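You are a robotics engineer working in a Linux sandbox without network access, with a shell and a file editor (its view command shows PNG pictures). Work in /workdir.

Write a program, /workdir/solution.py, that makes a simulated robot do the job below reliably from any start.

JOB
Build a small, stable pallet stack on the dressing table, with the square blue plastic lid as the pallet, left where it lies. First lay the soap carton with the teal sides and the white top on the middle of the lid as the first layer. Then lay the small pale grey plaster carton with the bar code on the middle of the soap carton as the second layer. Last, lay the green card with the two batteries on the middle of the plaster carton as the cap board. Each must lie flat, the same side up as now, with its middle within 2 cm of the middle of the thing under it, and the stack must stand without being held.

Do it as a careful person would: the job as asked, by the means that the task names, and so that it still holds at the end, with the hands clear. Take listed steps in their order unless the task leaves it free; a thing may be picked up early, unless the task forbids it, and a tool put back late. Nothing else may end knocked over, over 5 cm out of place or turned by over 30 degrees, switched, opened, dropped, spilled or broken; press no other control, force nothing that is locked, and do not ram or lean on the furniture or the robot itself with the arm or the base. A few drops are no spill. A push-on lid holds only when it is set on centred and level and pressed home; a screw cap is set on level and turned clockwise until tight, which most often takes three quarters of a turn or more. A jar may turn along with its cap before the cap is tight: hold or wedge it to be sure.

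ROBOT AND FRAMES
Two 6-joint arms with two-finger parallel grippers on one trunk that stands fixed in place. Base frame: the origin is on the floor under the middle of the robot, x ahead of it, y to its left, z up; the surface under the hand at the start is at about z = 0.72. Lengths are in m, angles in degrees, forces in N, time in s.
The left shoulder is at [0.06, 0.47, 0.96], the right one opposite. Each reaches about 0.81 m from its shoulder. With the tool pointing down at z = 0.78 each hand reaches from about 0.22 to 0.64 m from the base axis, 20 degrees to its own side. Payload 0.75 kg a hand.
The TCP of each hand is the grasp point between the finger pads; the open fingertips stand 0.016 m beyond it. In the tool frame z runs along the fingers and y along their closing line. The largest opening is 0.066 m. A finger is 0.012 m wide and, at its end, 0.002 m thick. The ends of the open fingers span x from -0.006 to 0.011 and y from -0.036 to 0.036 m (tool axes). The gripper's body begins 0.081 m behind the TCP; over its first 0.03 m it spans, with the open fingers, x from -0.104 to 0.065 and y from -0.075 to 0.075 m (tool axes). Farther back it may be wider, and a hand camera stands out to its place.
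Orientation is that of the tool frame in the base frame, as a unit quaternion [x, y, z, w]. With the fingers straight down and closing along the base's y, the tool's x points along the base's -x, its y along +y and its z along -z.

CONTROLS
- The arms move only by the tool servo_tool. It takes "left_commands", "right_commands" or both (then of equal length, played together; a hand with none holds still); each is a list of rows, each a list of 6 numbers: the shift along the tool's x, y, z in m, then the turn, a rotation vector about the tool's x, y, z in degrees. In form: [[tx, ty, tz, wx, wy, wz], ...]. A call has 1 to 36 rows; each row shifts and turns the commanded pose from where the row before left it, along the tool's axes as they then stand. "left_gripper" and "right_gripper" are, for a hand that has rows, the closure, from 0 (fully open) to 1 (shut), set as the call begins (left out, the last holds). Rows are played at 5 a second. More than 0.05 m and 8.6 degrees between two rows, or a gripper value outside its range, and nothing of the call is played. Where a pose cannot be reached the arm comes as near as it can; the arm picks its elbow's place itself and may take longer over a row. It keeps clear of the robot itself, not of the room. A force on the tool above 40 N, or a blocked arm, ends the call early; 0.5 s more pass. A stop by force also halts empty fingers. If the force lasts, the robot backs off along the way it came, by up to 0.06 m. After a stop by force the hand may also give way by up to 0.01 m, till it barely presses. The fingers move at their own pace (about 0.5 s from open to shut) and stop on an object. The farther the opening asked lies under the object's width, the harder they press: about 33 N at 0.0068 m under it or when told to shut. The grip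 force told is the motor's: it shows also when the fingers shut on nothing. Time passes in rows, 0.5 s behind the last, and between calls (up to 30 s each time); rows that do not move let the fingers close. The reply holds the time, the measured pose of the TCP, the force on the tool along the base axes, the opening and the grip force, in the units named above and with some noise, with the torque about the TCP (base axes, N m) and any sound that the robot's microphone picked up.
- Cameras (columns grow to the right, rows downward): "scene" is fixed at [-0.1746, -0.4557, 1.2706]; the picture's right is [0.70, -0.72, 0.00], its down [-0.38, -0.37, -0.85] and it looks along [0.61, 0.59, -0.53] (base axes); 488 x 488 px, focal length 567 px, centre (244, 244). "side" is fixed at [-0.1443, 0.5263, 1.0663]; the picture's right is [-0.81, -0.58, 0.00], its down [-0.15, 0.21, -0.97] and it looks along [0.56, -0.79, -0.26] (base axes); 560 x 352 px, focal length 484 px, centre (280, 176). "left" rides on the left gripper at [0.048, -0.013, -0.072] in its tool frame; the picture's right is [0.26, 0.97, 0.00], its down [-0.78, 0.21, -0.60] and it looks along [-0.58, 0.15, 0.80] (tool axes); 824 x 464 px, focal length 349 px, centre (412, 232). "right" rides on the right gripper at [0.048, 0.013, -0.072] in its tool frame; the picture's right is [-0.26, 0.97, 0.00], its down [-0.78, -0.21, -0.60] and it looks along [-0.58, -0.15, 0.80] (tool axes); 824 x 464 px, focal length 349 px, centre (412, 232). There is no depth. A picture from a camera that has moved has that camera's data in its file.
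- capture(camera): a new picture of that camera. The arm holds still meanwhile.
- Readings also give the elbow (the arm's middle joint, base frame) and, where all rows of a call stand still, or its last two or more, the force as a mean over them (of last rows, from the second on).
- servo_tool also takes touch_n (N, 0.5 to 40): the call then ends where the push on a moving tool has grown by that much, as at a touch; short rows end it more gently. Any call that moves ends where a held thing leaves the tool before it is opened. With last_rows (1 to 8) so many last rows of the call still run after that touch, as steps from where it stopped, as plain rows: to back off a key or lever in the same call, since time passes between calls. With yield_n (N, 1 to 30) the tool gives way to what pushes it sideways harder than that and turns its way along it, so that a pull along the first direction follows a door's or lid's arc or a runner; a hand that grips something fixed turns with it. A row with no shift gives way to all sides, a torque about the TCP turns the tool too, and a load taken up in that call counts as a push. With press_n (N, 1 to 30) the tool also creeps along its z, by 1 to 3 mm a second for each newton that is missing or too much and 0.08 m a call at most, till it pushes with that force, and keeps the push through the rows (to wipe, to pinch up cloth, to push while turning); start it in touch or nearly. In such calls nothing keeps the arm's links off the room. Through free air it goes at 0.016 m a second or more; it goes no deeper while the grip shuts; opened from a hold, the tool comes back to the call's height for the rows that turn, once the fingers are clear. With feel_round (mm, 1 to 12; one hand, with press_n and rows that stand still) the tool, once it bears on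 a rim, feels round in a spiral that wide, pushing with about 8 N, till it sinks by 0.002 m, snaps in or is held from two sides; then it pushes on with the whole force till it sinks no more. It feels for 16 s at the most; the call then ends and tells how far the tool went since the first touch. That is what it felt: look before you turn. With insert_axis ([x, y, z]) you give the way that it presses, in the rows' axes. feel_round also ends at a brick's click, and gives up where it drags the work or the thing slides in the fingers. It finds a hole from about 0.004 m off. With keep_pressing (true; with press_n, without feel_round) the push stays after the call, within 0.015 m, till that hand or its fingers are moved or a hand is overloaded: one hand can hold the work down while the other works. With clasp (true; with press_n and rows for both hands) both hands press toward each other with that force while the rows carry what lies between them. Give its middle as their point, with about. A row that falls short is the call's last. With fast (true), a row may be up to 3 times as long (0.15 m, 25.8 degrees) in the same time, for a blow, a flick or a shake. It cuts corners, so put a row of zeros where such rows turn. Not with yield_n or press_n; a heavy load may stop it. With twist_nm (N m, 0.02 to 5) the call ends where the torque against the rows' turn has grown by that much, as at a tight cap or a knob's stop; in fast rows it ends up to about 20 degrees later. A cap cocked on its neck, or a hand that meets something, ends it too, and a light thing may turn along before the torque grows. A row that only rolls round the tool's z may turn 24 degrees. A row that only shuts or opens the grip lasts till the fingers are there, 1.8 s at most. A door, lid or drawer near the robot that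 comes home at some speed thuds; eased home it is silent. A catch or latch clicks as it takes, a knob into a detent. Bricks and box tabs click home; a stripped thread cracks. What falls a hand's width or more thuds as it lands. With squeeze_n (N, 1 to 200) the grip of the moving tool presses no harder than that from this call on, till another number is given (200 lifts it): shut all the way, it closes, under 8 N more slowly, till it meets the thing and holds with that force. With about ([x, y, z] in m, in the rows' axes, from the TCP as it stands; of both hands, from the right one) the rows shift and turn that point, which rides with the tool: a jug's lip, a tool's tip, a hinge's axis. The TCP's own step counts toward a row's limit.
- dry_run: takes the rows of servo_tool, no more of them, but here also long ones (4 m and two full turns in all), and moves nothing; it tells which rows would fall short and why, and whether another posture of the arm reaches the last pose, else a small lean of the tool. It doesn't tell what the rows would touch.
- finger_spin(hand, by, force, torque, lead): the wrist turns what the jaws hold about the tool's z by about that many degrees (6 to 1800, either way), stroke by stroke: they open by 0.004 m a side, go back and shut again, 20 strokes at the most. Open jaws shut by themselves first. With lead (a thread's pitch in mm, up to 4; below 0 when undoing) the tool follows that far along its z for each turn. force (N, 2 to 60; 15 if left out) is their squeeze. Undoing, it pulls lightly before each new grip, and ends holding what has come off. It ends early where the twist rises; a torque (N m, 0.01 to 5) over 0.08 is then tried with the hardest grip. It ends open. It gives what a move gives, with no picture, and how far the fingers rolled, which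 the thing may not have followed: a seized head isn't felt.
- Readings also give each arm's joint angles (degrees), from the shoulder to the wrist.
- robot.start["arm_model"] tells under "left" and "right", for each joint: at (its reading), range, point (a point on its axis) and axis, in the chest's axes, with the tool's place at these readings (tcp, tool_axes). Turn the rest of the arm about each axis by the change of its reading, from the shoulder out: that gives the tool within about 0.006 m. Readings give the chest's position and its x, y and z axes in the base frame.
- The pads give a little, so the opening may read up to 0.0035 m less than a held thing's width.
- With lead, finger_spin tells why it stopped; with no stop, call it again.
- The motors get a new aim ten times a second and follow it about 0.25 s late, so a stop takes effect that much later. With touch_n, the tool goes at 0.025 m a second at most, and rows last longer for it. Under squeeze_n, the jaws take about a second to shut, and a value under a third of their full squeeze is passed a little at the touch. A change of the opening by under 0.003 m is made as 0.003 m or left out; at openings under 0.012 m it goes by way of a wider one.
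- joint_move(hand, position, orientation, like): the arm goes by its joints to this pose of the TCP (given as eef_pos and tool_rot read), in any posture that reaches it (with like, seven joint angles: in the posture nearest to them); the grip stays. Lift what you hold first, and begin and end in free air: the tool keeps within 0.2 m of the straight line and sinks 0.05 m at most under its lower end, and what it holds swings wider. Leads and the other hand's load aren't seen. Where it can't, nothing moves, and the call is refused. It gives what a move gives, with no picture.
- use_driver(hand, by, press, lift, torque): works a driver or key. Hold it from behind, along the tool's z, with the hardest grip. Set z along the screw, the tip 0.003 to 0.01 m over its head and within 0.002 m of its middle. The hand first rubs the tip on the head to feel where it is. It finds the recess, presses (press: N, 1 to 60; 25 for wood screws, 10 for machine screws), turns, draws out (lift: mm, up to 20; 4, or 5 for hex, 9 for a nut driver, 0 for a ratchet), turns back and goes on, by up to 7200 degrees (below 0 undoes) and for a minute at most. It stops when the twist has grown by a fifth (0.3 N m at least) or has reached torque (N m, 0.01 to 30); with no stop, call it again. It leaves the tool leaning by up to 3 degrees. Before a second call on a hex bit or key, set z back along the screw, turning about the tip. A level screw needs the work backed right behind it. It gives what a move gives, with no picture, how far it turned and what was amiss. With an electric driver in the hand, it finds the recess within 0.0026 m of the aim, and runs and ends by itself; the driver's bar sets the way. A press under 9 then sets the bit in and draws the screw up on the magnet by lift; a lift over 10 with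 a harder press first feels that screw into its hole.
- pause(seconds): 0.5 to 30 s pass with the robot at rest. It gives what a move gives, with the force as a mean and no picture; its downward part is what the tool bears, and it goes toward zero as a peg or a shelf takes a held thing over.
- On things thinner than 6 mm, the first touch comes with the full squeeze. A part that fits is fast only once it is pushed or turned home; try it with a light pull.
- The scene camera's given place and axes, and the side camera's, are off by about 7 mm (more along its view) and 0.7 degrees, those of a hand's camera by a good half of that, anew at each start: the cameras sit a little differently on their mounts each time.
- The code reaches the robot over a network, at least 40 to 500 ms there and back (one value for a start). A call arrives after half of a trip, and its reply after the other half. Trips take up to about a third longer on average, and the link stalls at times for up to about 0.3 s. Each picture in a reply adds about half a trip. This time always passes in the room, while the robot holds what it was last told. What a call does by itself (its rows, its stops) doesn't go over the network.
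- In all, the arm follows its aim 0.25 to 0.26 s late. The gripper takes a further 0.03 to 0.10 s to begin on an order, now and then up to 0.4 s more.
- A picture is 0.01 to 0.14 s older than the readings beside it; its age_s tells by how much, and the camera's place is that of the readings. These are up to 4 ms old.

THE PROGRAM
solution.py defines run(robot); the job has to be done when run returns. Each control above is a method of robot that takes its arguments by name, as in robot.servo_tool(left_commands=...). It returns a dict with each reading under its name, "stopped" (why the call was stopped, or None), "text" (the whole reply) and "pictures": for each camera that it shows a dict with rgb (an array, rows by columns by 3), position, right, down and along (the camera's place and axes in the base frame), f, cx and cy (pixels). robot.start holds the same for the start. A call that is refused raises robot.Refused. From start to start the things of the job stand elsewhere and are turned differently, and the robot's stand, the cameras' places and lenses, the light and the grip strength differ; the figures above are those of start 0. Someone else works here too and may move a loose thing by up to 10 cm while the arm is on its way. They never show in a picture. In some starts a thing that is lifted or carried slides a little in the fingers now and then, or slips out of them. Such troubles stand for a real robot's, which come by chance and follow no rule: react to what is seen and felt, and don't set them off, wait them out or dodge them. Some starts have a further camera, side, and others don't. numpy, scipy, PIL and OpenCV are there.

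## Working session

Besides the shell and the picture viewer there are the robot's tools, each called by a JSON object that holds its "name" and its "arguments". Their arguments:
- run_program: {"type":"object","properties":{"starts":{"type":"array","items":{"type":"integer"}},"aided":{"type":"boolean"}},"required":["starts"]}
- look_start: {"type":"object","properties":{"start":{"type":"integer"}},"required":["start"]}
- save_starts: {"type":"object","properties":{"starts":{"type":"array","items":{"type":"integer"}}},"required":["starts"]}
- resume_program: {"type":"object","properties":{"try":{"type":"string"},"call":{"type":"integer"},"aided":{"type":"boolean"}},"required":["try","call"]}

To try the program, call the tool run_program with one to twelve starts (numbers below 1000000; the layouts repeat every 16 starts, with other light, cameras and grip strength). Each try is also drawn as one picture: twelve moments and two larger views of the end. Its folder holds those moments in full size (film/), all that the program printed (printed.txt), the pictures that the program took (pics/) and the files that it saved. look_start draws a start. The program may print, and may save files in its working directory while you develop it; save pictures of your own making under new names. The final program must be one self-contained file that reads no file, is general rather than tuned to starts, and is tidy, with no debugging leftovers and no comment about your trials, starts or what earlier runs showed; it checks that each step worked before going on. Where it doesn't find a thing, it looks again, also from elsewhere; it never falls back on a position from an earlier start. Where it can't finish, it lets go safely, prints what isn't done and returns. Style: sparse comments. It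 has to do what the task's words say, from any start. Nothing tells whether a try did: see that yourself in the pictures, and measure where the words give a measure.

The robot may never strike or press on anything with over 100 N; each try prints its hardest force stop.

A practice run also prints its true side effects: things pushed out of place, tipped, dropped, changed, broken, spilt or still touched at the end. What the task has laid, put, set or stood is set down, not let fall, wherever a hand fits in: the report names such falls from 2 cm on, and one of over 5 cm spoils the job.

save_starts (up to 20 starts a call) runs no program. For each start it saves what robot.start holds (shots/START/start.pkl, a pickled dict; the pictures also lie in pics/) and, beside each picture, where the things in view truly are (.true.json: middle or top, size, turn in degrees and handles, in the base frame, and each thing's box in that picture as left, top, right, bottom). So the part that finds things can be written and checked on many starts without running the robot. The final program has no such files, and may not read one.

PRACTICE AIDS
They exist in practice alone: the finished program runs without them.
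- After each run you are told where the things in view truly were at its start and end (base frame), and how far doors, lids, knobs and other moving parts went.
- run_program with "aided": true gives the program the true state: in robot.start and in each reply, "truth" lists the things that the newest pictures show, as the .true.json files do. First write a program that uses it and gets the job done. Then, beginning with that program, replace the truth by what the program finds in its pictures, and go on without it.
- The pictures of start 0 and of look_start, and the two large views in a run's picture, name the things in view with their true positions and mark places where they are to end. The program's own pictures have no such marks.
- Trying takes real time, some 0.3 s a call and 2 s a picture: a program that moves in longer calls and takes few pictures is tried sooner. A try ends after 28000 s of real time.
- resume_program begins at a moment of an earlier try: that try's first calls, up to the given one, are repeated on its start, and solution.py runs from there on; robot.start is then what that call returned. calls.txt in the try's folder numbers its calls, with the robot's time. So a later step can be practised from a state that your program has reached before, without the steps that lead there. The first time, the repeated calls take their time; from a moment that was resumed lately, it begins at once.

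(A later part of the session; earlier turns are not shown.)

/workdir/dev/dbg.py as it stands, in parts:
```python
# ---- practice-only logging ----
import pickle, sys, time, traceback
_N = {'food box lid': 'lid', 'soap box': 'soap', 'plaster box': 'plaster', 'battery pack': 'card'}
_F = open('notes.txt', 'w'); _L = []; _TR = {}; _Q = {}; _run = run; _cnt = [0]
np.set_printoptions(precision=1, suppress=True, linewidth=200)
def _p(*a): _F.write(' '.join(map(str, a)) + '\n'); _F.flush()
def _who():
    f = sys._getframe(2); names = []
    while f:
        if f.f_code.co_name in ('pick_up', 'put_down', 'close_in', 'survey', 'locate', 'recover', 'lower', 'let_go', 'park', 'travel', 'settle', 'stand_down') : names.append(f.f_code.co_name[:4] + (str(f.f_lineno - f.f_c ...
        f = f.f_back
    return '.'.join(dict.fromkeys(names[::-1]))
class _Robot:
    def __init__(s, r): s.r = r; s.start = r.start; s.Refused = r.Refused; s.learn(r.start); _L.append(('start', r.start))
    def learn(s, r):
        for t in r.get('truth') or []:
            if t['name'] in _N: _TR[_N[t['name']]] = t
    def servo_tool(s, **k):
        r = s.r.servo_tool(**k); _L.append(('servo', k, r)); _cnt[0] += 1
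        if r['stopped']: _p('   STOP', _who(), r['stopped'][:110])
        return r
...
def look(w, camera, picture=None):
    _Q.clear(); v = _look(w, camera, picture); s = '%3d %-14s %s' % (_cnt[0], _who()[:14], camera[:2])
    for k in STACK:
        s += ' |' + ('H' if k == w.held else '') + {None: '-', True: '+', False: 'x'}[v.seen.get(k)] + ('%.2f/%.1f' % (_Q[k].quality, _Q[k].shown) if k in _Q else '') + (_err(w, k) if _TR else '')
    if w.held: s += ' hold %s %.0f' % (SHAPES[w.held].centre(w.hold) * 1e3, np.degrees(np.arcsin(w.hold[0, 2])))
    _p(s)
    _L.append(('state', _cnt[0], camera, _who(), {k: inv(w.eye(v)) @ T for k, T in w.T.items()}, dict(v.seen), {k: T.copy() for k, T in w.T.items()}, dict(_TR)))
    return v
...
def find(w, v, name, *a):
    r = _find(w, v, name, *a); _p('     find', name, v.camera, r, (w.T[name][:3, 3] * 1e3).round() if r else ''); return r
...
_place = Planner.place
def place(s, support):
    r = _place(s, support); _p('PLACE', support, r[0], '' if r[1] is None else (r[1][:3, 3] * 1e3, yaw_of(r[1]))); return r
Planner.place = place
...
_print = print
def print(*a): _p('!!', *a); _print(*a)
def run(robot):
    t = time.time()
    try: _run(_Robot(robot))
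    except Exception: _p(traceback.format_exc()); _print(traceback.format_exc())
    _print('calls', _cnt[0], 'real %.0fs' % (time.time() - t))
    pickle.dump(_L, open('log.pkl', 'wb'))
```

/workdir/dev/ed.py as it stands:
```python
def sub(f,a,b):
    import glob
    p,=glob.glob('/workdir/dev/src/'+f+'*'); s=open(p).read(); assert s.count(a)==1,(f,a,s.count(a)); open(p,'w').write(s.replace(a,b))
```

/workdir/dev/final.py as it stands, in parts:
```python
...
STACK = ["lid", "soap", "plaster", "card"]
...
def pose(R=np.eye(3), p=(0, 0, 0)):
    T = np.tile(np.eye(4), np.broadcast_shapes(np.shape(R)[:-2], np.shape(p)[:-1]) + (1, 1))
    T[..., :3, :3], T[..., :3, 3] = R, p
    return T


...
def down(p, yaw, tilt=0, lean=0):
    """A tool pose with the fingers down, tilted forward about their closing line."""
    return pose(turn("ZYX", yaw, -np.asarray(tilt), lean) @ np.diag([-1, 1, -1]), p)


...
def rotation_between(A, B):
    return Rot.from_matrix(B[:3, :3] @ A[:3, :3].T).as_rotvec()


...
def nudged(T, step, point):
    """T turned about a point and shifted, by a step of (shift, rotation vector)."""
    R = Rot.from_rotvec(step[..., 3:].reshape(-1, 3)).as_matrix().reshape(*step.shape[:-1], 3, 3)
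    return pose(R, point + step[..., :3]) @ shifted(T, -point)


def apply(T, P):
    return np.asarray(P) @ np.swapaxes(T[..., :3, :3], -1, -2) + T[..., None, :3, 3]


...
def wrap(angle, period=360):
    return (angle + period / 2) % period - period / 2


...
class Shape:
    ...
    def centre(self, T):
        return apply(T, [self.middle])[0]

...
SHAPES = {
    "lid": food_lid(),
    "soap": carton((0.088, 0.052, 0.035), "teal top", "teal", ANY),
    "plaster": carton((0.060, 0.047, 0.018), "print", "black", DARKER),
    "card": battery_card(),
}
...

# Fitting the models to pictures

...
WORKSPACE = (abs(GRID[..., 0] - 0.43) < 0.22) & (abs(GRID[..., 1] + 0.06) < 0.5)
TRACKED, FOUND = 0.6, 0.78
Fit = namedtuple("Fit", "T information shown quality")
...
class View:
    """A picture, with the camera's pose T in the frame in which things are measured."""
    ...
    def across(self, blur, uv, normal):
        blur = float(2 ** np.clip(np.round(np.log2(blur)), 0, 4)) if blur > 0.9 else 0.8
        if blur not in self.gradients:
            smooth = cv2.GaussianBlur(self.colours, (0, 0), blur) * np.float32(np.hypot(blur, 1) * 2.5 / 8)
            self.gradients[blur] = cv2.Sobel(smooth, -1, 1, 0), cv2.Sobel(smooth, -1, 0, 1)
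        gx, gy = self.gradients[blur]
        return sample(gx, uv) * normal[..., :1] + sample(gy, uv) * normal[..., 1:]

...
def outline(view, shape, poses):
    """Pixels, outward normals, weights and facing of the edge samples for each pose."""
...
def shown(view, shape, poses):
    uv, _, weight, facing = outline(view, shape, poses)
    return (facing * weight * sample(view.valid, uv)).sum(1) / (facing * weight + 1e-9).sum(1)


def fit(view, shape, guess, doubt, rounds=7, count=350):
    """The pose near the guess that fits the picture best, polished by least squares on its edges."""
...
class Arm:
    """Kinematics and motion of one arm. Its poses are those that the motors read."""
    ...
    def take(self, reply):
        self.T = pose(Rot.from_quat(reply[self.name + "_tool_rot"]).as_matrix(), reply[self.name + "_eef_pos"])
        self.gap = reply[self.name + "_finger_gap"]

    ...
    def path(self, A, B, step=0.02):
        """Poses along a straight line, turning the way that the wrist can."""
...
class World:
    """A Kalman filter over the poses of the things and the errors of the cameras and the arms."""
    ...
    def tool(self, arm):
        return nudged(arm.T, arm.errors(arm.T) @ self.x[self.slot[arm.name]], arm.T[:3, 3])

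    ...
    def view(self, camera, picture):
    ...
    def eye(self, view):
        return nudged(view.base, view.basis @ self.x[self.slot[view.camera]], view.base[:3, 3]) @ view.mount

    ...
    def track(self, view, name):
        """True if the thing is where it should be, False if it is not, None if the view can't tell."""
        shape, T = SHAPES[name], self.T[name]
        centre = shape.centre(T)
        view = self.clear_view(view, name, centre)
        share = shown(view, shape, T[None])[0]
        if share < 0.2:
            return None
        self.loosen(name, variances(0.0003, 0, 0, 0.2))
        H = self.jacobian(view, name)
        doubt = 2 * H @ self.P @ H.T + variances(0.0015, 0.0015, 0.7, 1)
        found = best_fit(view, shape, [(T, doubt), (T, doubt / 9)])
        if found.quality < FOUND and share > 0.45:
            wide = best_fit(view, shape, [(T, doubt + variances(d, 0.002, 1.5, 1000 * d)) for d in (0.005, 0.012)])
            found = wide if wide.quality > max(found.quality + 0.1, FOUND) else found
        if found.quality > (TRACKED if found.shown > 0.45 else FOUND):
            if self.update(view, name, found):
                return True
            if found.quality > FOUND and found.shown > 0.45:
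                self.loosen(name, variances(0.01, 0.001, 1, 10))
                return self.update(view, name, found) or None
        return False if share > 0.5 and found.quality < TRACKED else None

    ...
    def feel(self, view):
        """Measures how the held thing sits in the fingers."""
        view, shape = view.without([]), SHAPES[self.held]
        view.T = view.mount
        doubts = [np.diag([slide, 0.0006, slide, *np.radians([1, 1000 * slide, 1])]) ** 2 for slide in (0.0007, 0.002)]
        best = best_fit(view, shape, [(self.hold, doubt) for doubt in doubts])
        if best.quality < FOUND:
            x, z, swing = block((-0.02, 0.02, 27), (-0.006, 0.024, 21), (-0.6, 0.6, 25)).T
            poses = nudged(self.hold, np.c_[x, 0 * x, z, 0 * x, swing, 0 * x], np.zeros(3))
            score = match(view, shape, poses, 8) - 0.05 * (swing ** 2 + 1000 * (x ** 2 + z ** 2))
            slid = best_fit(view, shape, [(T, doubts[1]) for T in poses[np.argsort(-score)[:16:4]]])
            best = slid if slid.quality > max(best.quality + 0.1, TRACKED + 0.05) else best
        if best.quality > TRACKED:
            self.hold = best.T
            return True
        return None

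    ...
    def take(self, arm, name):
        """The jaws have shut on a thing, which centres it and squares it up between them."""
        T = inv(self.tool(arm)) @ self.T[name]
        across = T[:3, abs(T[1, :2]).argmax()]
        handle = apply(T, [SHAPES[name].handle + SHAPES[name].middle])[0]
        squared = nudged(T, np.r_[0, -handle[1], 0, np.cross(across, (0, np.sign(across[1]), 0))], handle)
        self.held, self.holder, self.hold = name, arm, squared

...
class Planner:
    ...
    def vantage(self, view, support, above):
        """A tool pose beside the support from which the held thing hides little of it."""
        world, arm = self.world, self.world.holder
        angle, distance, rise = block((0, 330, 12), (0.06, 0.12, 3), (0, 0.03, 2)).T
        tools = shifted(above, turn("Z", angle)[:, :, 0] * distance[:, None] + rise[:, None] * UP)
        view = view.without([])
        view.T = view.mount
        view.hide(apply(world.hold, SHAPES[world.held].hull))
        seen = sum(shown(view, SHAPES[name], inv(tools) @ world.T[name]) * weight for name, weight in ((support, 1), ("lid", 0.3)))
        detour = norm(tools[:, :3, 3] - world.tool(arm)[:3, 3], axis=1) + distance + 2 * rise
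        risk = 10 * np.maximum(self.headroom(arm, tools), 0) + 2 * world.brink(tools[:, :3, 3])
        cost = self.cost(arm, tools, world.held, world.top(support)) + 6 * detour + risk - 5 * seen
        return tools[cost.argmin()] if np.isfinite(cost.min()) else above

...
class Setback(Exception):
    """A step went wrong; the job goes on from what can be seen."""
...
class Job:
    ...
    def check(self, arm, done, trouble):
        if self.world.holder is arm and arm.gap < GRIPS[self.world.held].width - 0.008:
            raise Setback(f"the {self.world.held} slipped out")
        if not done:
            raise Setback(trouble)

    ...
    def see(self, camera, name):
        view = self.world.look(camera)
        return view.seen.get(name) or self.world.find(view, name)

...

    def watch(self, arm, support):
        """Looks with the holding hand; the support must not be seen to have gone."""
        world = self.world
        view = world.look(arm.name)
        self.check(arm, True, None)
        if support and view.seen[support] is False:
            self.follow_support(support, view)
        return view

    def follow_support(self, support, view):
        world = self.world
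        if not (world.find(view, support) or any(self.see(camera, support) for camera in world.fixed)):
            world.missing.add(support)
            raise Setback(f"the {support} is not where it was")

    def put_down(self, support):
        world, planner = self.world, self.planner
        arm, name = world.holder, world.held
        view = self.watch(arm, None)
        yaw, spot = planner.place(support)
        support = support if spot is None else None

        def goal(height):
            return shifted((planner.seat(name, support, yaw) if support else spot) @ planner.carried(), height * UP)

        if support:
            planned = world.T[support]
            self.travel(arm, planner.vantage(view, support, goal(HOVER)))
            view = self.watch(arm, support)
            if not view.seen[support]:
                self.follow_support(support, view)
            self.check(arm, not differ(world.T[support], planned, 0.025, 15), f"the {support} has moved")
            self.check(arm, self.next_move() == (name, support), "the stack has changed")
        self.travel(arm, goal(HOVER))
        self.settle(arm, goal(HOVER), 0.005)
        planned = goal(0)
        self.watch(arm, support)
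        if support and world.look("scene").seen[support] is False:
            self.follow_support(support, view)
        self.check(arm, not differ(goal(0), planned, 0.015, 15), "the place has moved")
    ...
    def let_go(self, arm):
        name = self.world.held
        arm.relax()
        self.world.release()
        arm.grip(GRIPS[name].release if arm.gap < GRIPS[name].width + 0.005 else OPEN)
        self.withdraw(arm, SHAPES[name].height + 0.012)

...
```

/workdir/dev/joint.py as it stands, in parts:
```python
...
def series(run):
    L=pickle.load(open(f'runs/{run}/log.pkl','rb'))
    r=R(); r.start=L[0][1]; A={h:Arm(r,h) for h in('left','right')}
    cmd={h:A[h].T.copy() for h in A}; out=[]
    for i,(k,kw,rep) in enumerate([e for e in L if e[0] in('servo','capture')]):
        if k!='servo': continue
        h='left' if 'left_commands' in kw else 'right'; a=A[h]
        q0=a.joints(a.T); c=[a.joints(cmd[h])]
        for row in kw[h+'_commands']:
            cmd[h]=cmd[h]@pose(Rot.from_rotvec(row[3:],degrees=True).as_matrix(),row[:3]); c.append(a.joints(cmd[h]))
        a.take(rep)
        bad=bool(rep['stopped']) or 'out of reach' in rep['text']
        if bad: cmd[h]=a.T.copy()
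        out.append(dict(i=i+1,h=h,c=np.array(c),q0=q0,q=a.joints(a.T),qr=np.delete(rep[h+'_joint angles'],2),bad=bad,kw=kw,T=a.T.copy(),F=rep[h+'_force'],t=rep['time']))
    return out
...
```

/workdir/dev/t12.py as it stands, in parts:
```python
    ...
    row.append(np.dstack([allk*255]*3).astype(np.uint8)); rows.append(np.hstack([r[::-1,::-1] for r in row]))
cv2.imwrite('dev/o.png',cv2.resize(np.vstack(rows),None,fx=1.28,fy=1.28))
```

```bash
cd /workdir; cat > dev/over.py <<'E'
import sys,pickle,glob
sys.path.insert(0,'dev')
from final import *
tiles=[];cache={}
for a in sys.argv[1:]:
    run,call=a.split(':'); call=int(call)
    if run not in cache: cache={run:pickle.load(open(glob.glob(f'runs/*{run}/log.pkl')[-1] if '_' not in run else f'runs/{run}/log.pkl','rb'))}
    L=cache[run]
    st=[e for e in L if e[0]=='state' and e[1]==call][-1]
    cam=st[2]
    pic=[e for e in L if e[0] in('servo','capture')][call-1][2]['pictures'][cam]
    im=np.ascontiguousarray(pic['rgb'][...,::-1]).copy(); v=View(cam,pic); v.T=np.eye(4)
    for k,T in st[4].items():
        uv,n,w,f=(x[0] for x in outline(v,SHAPES[k],T[None]))
        col={True:(0,255,0),False:(0,0,255),None:(0,255,255)}[st[5].get(k)]
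        for p in uv[f]:
            if abs(p).max()<3000: cv2.circle(im,tuple(np.int32(p*16)),24,col,-1,cv2.LINE_AA,4)
    if im.shape[1]==824: im=im[:,112:712] if len(sys.argv)>3 else im
    s=400/im.shape[0] if len(sys.argv)>3 else 1
    im=cv2.resize(im,None,fx=s,fy=s,interpolation=cv2.INTER_AREA); cv2.putText(im,a,(5,20),0,0.6,(255,0,255),2); tiles.append(im)
W=max(t.shape[1] for t in tiles);H=max(t.shape[0] for t in tiles); c=3 if len(tiles)>4 else 2 if len(tiles)>1 else 1
tiles=[np.pad(t,((0,H-t.shape[0]),(0,W-t.shape[1]),(0,0))) for t in tiles]; tiles+=[tiles[0]*0]*(-len(tiles)%c)
cv2.imwrite('dev/o.png',np.vstack([np.hstack(tiles[i:i+c]) for i in range(0,len(tiles),c)]))
E
python3 dev/over.py 010_start100:15 010_start103:41 010_start106:15 010_start107:13 010_start104:57 010_start109:67; for s in 100 103 106 107; do grep -E "H[-+]" runs/010_start$s/notes.txt | grep -v '|.*|.*|H' | cut -c1-22,34-200 | sed 's/|[^H][^|]*//g; ' | head -9; grep -h -E 'H[-+].*hold' runs/010_start$s/notes.txt | head -9 | sed 's/.*hold//' | tr '\n' ' '; echo; done; grep -L ' si ' runs/0{07,09,10}*/notes.txt | wc -l
```

```text
 12 put_3          le 0.7   1  5 -1 
 15 put_13         le |H+0.97/0.7   3  8  5 
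 18 put_21         le |H+0.76/0.7   0 -1 -0 
 19 put_22         sc |H-   1 -1 -0 
 27 put_27         le |H+0.82/0.7   1 -1 -0 
 [ 4.2 -0.   9.3] -20  [4.  0.1 9.4] -20  [ 4.  -0.   9.4] -20  [ 4.  -0.   9.4] -20  [4.  0.1 9.2] -21  [ 5.5  0.1 12.3] -19  [ 5.3  0.2 12.5] -19  [ 5.4  0.2 12.5] -19  [ 5.4  0.2 12.5] -19 
 12 put_3          le |H+1.04/0.6  -1 -0  0 
 15 put_21         le |H+0.99/0.6  -2  0 -0 
 21 put_27         le |H+1.04/0.6  -1  1  0 
 38 put_3          ri 0.7   1 -0 -0 
 41 put_13         ri 0.7  -4  5  6 
 42 put_15         sc  5  6 
 43 put_15         si |H-  -4  5  6 
 46 put_21         ri 0.7  -4  5  6 
 47 put_22         sc  5  6 
 [2.  0.2 6.5] -0  [2.1 0.2 6.4] -0  [2.  0.3 6.3] -1  [ 5.3 -0.1  9. ] -28  [ 5.5 -0.3  9.3] -27  [ 5.5 -0.3  9.3] -27  [ 5.5 -0.3  9.3] -27  [ 5.5 -0.2  9.4] -27  [ 5.5 -0.2  9.4] -27 
 12 put_3          le |H+0.88/0.5  -1 -0 -2 
 15 put_13         le 0.5   1  6 -4 
 16 put_15         sc |H-   1  6 -4 
 19 put_21         le 0.5   1  6 -5 
 20 put_22         sc |H-   1  6 -5 
 25 put_27         le 0.5   1  6 -3 
 [ 7.3  0.1 10.1] -20  [7.6 0.2 9.9] -20  [7.6 0.2 9.9] -20  [7.6 0.1 9.9] -20  [7.6 0.1 9.9] -20  [7.6 0.1 9.9] -20  [ 2.4  0.3 13.6] -19  [ 2.2  0.3 13.9] -19  [ 2.2  0.3 13.9] -19 
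 13 put_3          ri 0.6   2 -0 -1 
 16 put_13         ri |H-0.54/0.5   1  4  1 
 19 put_21         ri 0.5   1  4 -0 
 20 put_22         sc |H-   1  5  1 
 27 put_27         ri 0.6   2  6  1 
 [ 6.8 -0.  11.4] -20  [ 6.8 -0.  11.4] -20  [ 6.9 -0.3 12.2] -21  [ 6.9 -0.3 12.2] -21  [ 6.  -0.3  9.5] -21  [ 4.1  0.3 12.8] -20  [ 4.   0.3 13.2] -19  [ 4.   0.3 13.2] -19  [ 4.   0.2 13.2] -19 
0
```

View /workdir/dev/o.png

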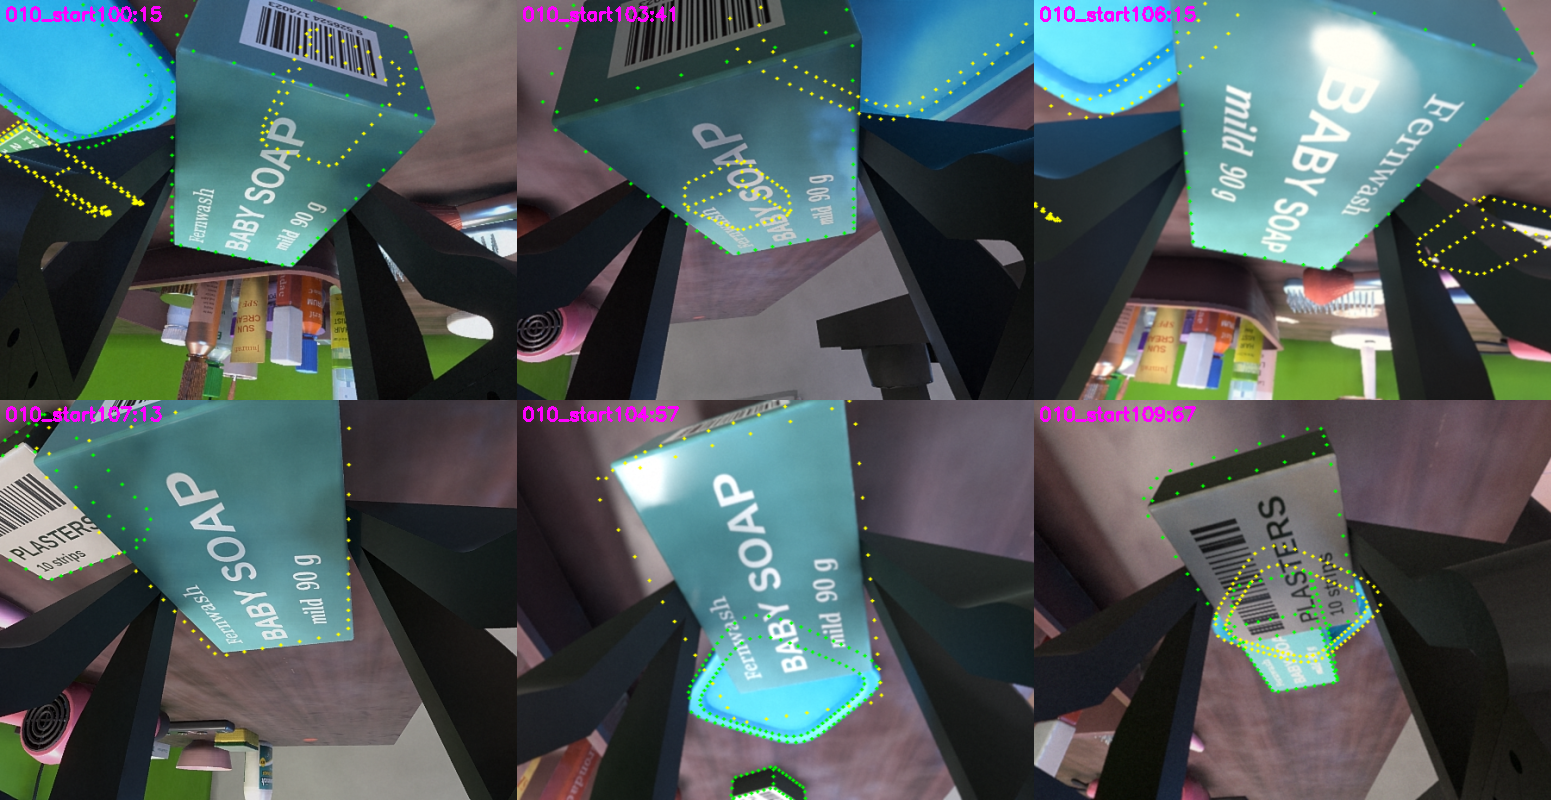

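```bash
cd /workdir; cat > dev/t17.py <<'E'
import sys,pickle,glob
sys.path.insert(0,'dev')
from final import *
np.set_printoptions(precision=1,suppress=True,linewidth=200)
class R: pass
for run,call,name in (('010_start107',13,'soap'),('010_start107',16,'soap'),('010_start104',57,'soap'),('010_start109',67,'plaster'),('009_start13',66,'plaster'),('010_start105',90,'plaster')):
    L=pickle.load(open(f'runs/{run}/log.pkl','rb'))
    r=R(); r.start=L[0][1]; A={h:Arm(r,h) for h in('left','right')}; w=World(r,A)
    for h in A: w.view(h,r.start['pictures'][h])
    C=[e for e in L if e[0] in('servo','capture')]
    st=[e for e in L if e[0]=='state' and e[1]==call][-1]; cam=st[2]
    for e in C[:call]:
        if e[0]=='servo':
            for a in A.values(): a.take(e[2])
    w.holder=A[cam]
    v=w.view(cam,C[call-1][2]['pictures'][cam]); v.T=v.mount
    T=v.mount@st[4][name]
    print(run,call,'mount q %.2f'%w.mount[cam][1],'hold',SHAPES[name].centre(T)*1e3)
    for sd,ang in((0.0007,1),(0.002,1),(0.002,3),(0.004,4)):
        f=fit(v,SHAPES[name],T,np.diag([sd,0.0006 if ang==1 else 0.0015,sd,*np.radians([ang,1000*sd,ang])])**2)
        print('   q %.2f'%f.quality,(SHAPES[name].centre(f.T)-SHAPES[name].centre(T))*1e3,np.degrees(rotation_between(T,f.T)))
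E
python3 dev/t17.py; grep -c 'surv           si' runs/0{07,09,10}*/notes.txt | grep -c ':0'
```

```text
010_start107 13 mount q 0.91 hold [ 7.1 -1.5 11.8]
   q 0.78 [0.1 0.5 1.4] [-1.8 -0.4 -1.7]
   q 0.74 [0.1 0.4 1.8] [-1.1 -0.5 -1.9]
   q 1.02 [-0.5  1.4 -0.3] [-6.7 -0.6 -0.1]
   q 1.03 [-0.4  1.4 -0.3] [-6.8 -0.5 -0. ]
010_start107 16 mount q 0.91 hold [ 6.9  0.1 11.5]
   q 0.52 [-0.1  0.2  0.8] [-1.   0.3  0.3]
   q 0.54 [-0.2  0.1  1.3] [-0.7  0.2  0.1]
   q 0.89 [-0.4 -0.2 -0.2] [-7.  -0.3 -0.2]
   q 0.89 [-0.4 -0.2 -0.2] [-7.1 -0.3 -0.2]
010_start104 57 mount q 0.91 hold [ 0.5 -0.2  7.3]
   q 0.40 [ 2.  -0.7  0.2] [-0.3  0.2 -1.3]
   q 0.58 [ 0.3 -0.8  3.8] [-0.5 -4.   0.6]
   q 0.58 [ 0.3 -0.9  3.6] [-0.9 -4.   0.8]
   q 0.51 [-0.3 -0.6  5.3] [-1.  -6.5  1.4]
010_start109 67 mount q 0.80 hold [ 5.3 -1.4 10.6]
   q 0.66 [-1.   1.   0.3] [ 0.2 -0.   0.1]
   q 0.67 [-1.1  1.   0.5] [ 0.3 -0.1  0.2]
   q 0.67 [-1.1  1.1  0.4] [ 0.2 -0.1  0.1]
   q 0.67 [-1.1  1.   0.4] [ 0.6 -0.2  0.2]
009_start13 66 mount q 0.82 hold [ 3.8  0.2 12.4]
   q 0.70 [-0.4 -0.4  0. ] [-0.1  0.1 -0. ]
   q 0.70 [-0.4 -0.4  0. ] [-0.1  0.1 -0. ]
   q 0.70 [-0.4 -0.4  0.1] [-0.1  0.1 -0. ]
   q 0.70 [-0.4 -0.4 -0.1] [ 0.1  0.1 -0. ]
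010_start105 90 mount q 0.92 hold [ 0.3 -0.5 12.3]
   q 0.73 [ 1.3 -0.  -0.2] [ 0.2 -0.4  0.2]
   q 0.73 [ 1.3  0.  -0.3] [ 0.1 -0.4  0.1]
   q 0.73 [ 1.3  0.  -0.2] [ 0.2 -0.4  0.2]
   q 0.73 [ 1.3  0.  -0.3] [ 0.1 -0.4  0.2]
0
```

```bash
cd /workdir; for s in $(seq 0 15); do ls shots/$s/pics | grep -c side.png; done | tr '\n' ' '; for d in runs/*; do ls $d/pics 2>/dev/null | grep -c '000_side.png'; done | tr '\n' ' '; echo; head -4 runs/010_start10[0-9]/notes.txt | grep -c ' si '; grep -h 'find' runs/009*/notes.txt runs/010*/notes.txt | awk '{print $2,$3,$4}' | sort | uniq -c
```

```text
1 1 1 1 1 1 1 1 1 1 1 1 1 1 1 1 1 1 1 1 1 1 1 1 1 1 1 1 1 1 1 1 1 1 1 1 1 1 1 1 1 1 1 1 1 1 1 1 1 1 1 1 1 1 1 1 1 
10
      1 card right True
     20 card scene True
      1 lid left False
      3 lid right False
      2 lid scene False
     19 lid scene True
      1 lid side True
      4 plaster left False
      1 plaster left True
      2 plaster right False
      5 plaster scene False
     19 plaster scene True
      2 plaster side False
      2 plaster side True
      6 soap left False
      2 soap left True
      1 soap right True
      1 soap scene False
     21 soap scene True
      1 soap side True
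```

```bash
cd /workdir; python3 - <<'E'
import sys; sys.path.insert(0,'dev')
from ed import sub
sub('p2','TRACKED, FOUND = 0.6, 0.78','ABSENT, TRACKED, FOUND = 0.42, 0.6, 0.78')
sub('p4','''return False if share > 0.5 and found.quality < TRACKED else None''','''return False if share > 0.5 and found.quality < ABSENT else None''')
sub('p4','''        doubts = [np.diag([slide, 0.0006, slide, *np.radians([1, 1000 * slide, 1])]) ** 2 for slide in (0.0007, 0.002)]
''','''        doubts = [np.diag([slide, slide / 2, slide, *np.radians([1500 * slide, 1000 * slide, 1])]) ** 2 for slide in (0.0008, 0.002)]
''')
sub('p4','''        across = T[:3, abs(T[1, :2]).argmax()]
        handle = apply(T, [SHAPES[name].handle + SHAPES[name].middle])[0]
        squared = nudged(T, np.r_[0, -handle[1], 0, np.cross(across, (0, np.sign(across[1]), 0))], handle)
''','''        skew = np.radians(wrap(np.degrees(np.arctan2(T[1, 1], T[1, 0])), 90))
        handle = apply(T, [SHAPES[name].handle + SHAPES[name].middle])[0]
        squared = nudged(T, np.r_[0, -handle[1], 0, skew * T[:3, 2]], handle)
''')
sub('p5','''        seen = sum(shown(view, SHAPES[name], inv(tools) @ world.T[name]) * weight for name, weight in ((support, 1), ("lid", 0.3)))
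''','''        seen = sum(weight * np.minimum(shown(view, SHAPES[name], inv(tools) @ world.T[name]), 0.6)
                   for name, weight in ((support, 9), ("lid", 1.5)))
''')
sub('p5','''+ risk - 5 * seen''','''+ risk - seen''')
sub('p6','''    def watch(self, arm, support):
        """Looks with the holding hand; the support must not be seen to have gone."""
        world = self.world
        view = world.look(arm.name)
        self.check(arm, True, None)
        if support and view.seen[support] is False:
            self.follow_support(support, view)
        return view

    def follow_support(self, support, view):
        world = self.world
        if not (world.find(view, support) or any(self.see(camera, support) for camera in world.fixed)):
            world.missing.add(support)
            raise Setback(f"the {support} is not where it was")
''','''    def watch(self, camera, support):
        """Looks at the support; if it is seen to have gone, looks for it."""
        world = self.world
        view = world.look(camera)
        if support and view.seen[support] is False:
            world.missing.add(support)
            if not (world.find(view, support) or any(self.see(camera, support) for camera in world.fixed)):
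                raise Setback(f"the {support} is not where it was")
        return view.seen.get(support)
''')
sub('p6','''        view = self.watch(arm, None)
        yaw, spot''','''        view = world.look(arm.name)
        yaw, spot''')
sub('p6','''            view = self.watch(arm, support)
            if not view.seen[support]:
                self.follow_support(support, view)
''','''            any(self.watch(camera, support) for camera in [arm.name] + world.fixed)
''')
sub('p6','''        self.watch(arm, support)
        if support and world.look("scene").seen[support] is False:
            self.follow_support(support, view)
''','''        for camera in (arm.name, "scene") if support else (arm.name,):
            self.watch(camera, support)
''')
sub('p6','''        self.watch(arm, None)
        self.let_go(arm)''','''        world.look(arm.name)
        self.let_go(arm)''')
s=open('dev/dbg.py').read()
s=s.replace('''    def __init__(s, r): s.r = r; s.start = r.start;''','''    def __init__(s, r):
        s.rng = np.random.default_rng(int(abs(r.start['left_eef_pos'][0]) * 1e4)); s.drops = DROPS; s.victim = s.rng.choice(STACK[1:])
        if NOSIDE: r.start['pictures'].pop('side', None)
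        s.r = r; s.start = r.start;''')
s=s.replace('''        r = s.r.servo_tool(**k); _L''','''        w = _W[0] if _W else None
        if s.drops and w and w.held == s.victim and 'trav' in _who() and _SUP[0]:
            key = w.holder.name + '_commands'; T = w.tool(w.holder); ok = []
            for i, row in enumerate(k[key]):
                T = T @ pose(Rot.from_rotvec(row[3:], degrees=True).as_matrix(), row[:3])
                if norm((T @ w.hold)[:2, 3] - w.T['lid'][:2, 3]) < s.__dict__.setdefault('dist', s.rng.uniform(0.015, 0.09)): ok.append(i)
            if ok:
                s.drops -= 1; _print('FORCED DROP', w.held, 'at %.0f mm' % (s.dist * 1e3)); _p('FORCED DROP', w.held, s.dist)
                s.r.servo_tool(**{key: k[key][:ok[0] + 1]}); g = w.holder.name + '_gripper'
                s.r.servo_tool(**{key: [[0] * 6] * 3, g: 0.0}); r = s.r.servo_tool(**{key: [[0] * 6] * 3, g: 1.0}); r['stopped'] = 'forced'
                _L.append(('servo', k, r)); _cnt[0] += 1; return r
        r = s.r.servo_tool(**k); _L''')
s=s.replace("_F = open(","_W = []; _SUP = [None]; _F = open(")
s=s.replace("    _Q.clear(); v = _look","    _W[:] = [w]; _Q.clear(); v = _look")
s=s.replace("r = _place(s, support); _p(","r = _place(s, support); _SUP[0] = r[1] is None; _p(")
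s=s.replace("def run(robot):\n    t =","def run(robot):\n    t =")
s=s.replace("import pickle, sys, time, traceback","import pickle, sys, time, traceback\nNOSIDE, DROPS = False, 0")
open('dev/dbg.py','w').write(s)
E
cat > dev/build.sh <<'E'
#!/bin/bash
cd /workdir
cat dev/src/p?_*.py > dev/final.py
if [ "$1" = final ]; then cp dev/final.py solution.py; else cat dev/final.py dev/dbg.py | sed "s/^NOSIDE, DROPS = .*/NOSIDE, DROPS = ${1:-0}, ${2:-0}/" > solution.py; fi
python3 -m py_compile solution.py && wc -l dev/final.py
E
dev/build.sh 1 1; python3 - <<'E'
import sys; sys.path.insert(0,'/workdir/dev')
from final import *
# squaring check
for yaw in (5,-5,184,93):
  for lean in (0,7):
    T=inv(down((0,0,0.02),yaw,20,lean))
    skew=np.radians(wrap(np.degrees(np.arctan2(T[1,1],T[1,0])),90))
    S=nudged(T,np.r_[0,0,0,skew*T[:3,2]],np.zeros(3)); print(yaw,lean,S[1,:3].round(3))
E
```

```text
1268 dev/final.py
5 0 [0. 1. 0.]
5 7 [0.    0.993 0.115]
-5 0 [-0.  1. -0.]
-5 7 [0.    0.993 0.115]
184 0 [-0. -1. -0.]
184 7 [ 0.    -0.993  0.115]
93 0 [-1.  0.  0.]
93 7 [-0.993 -0.     0.115]
```

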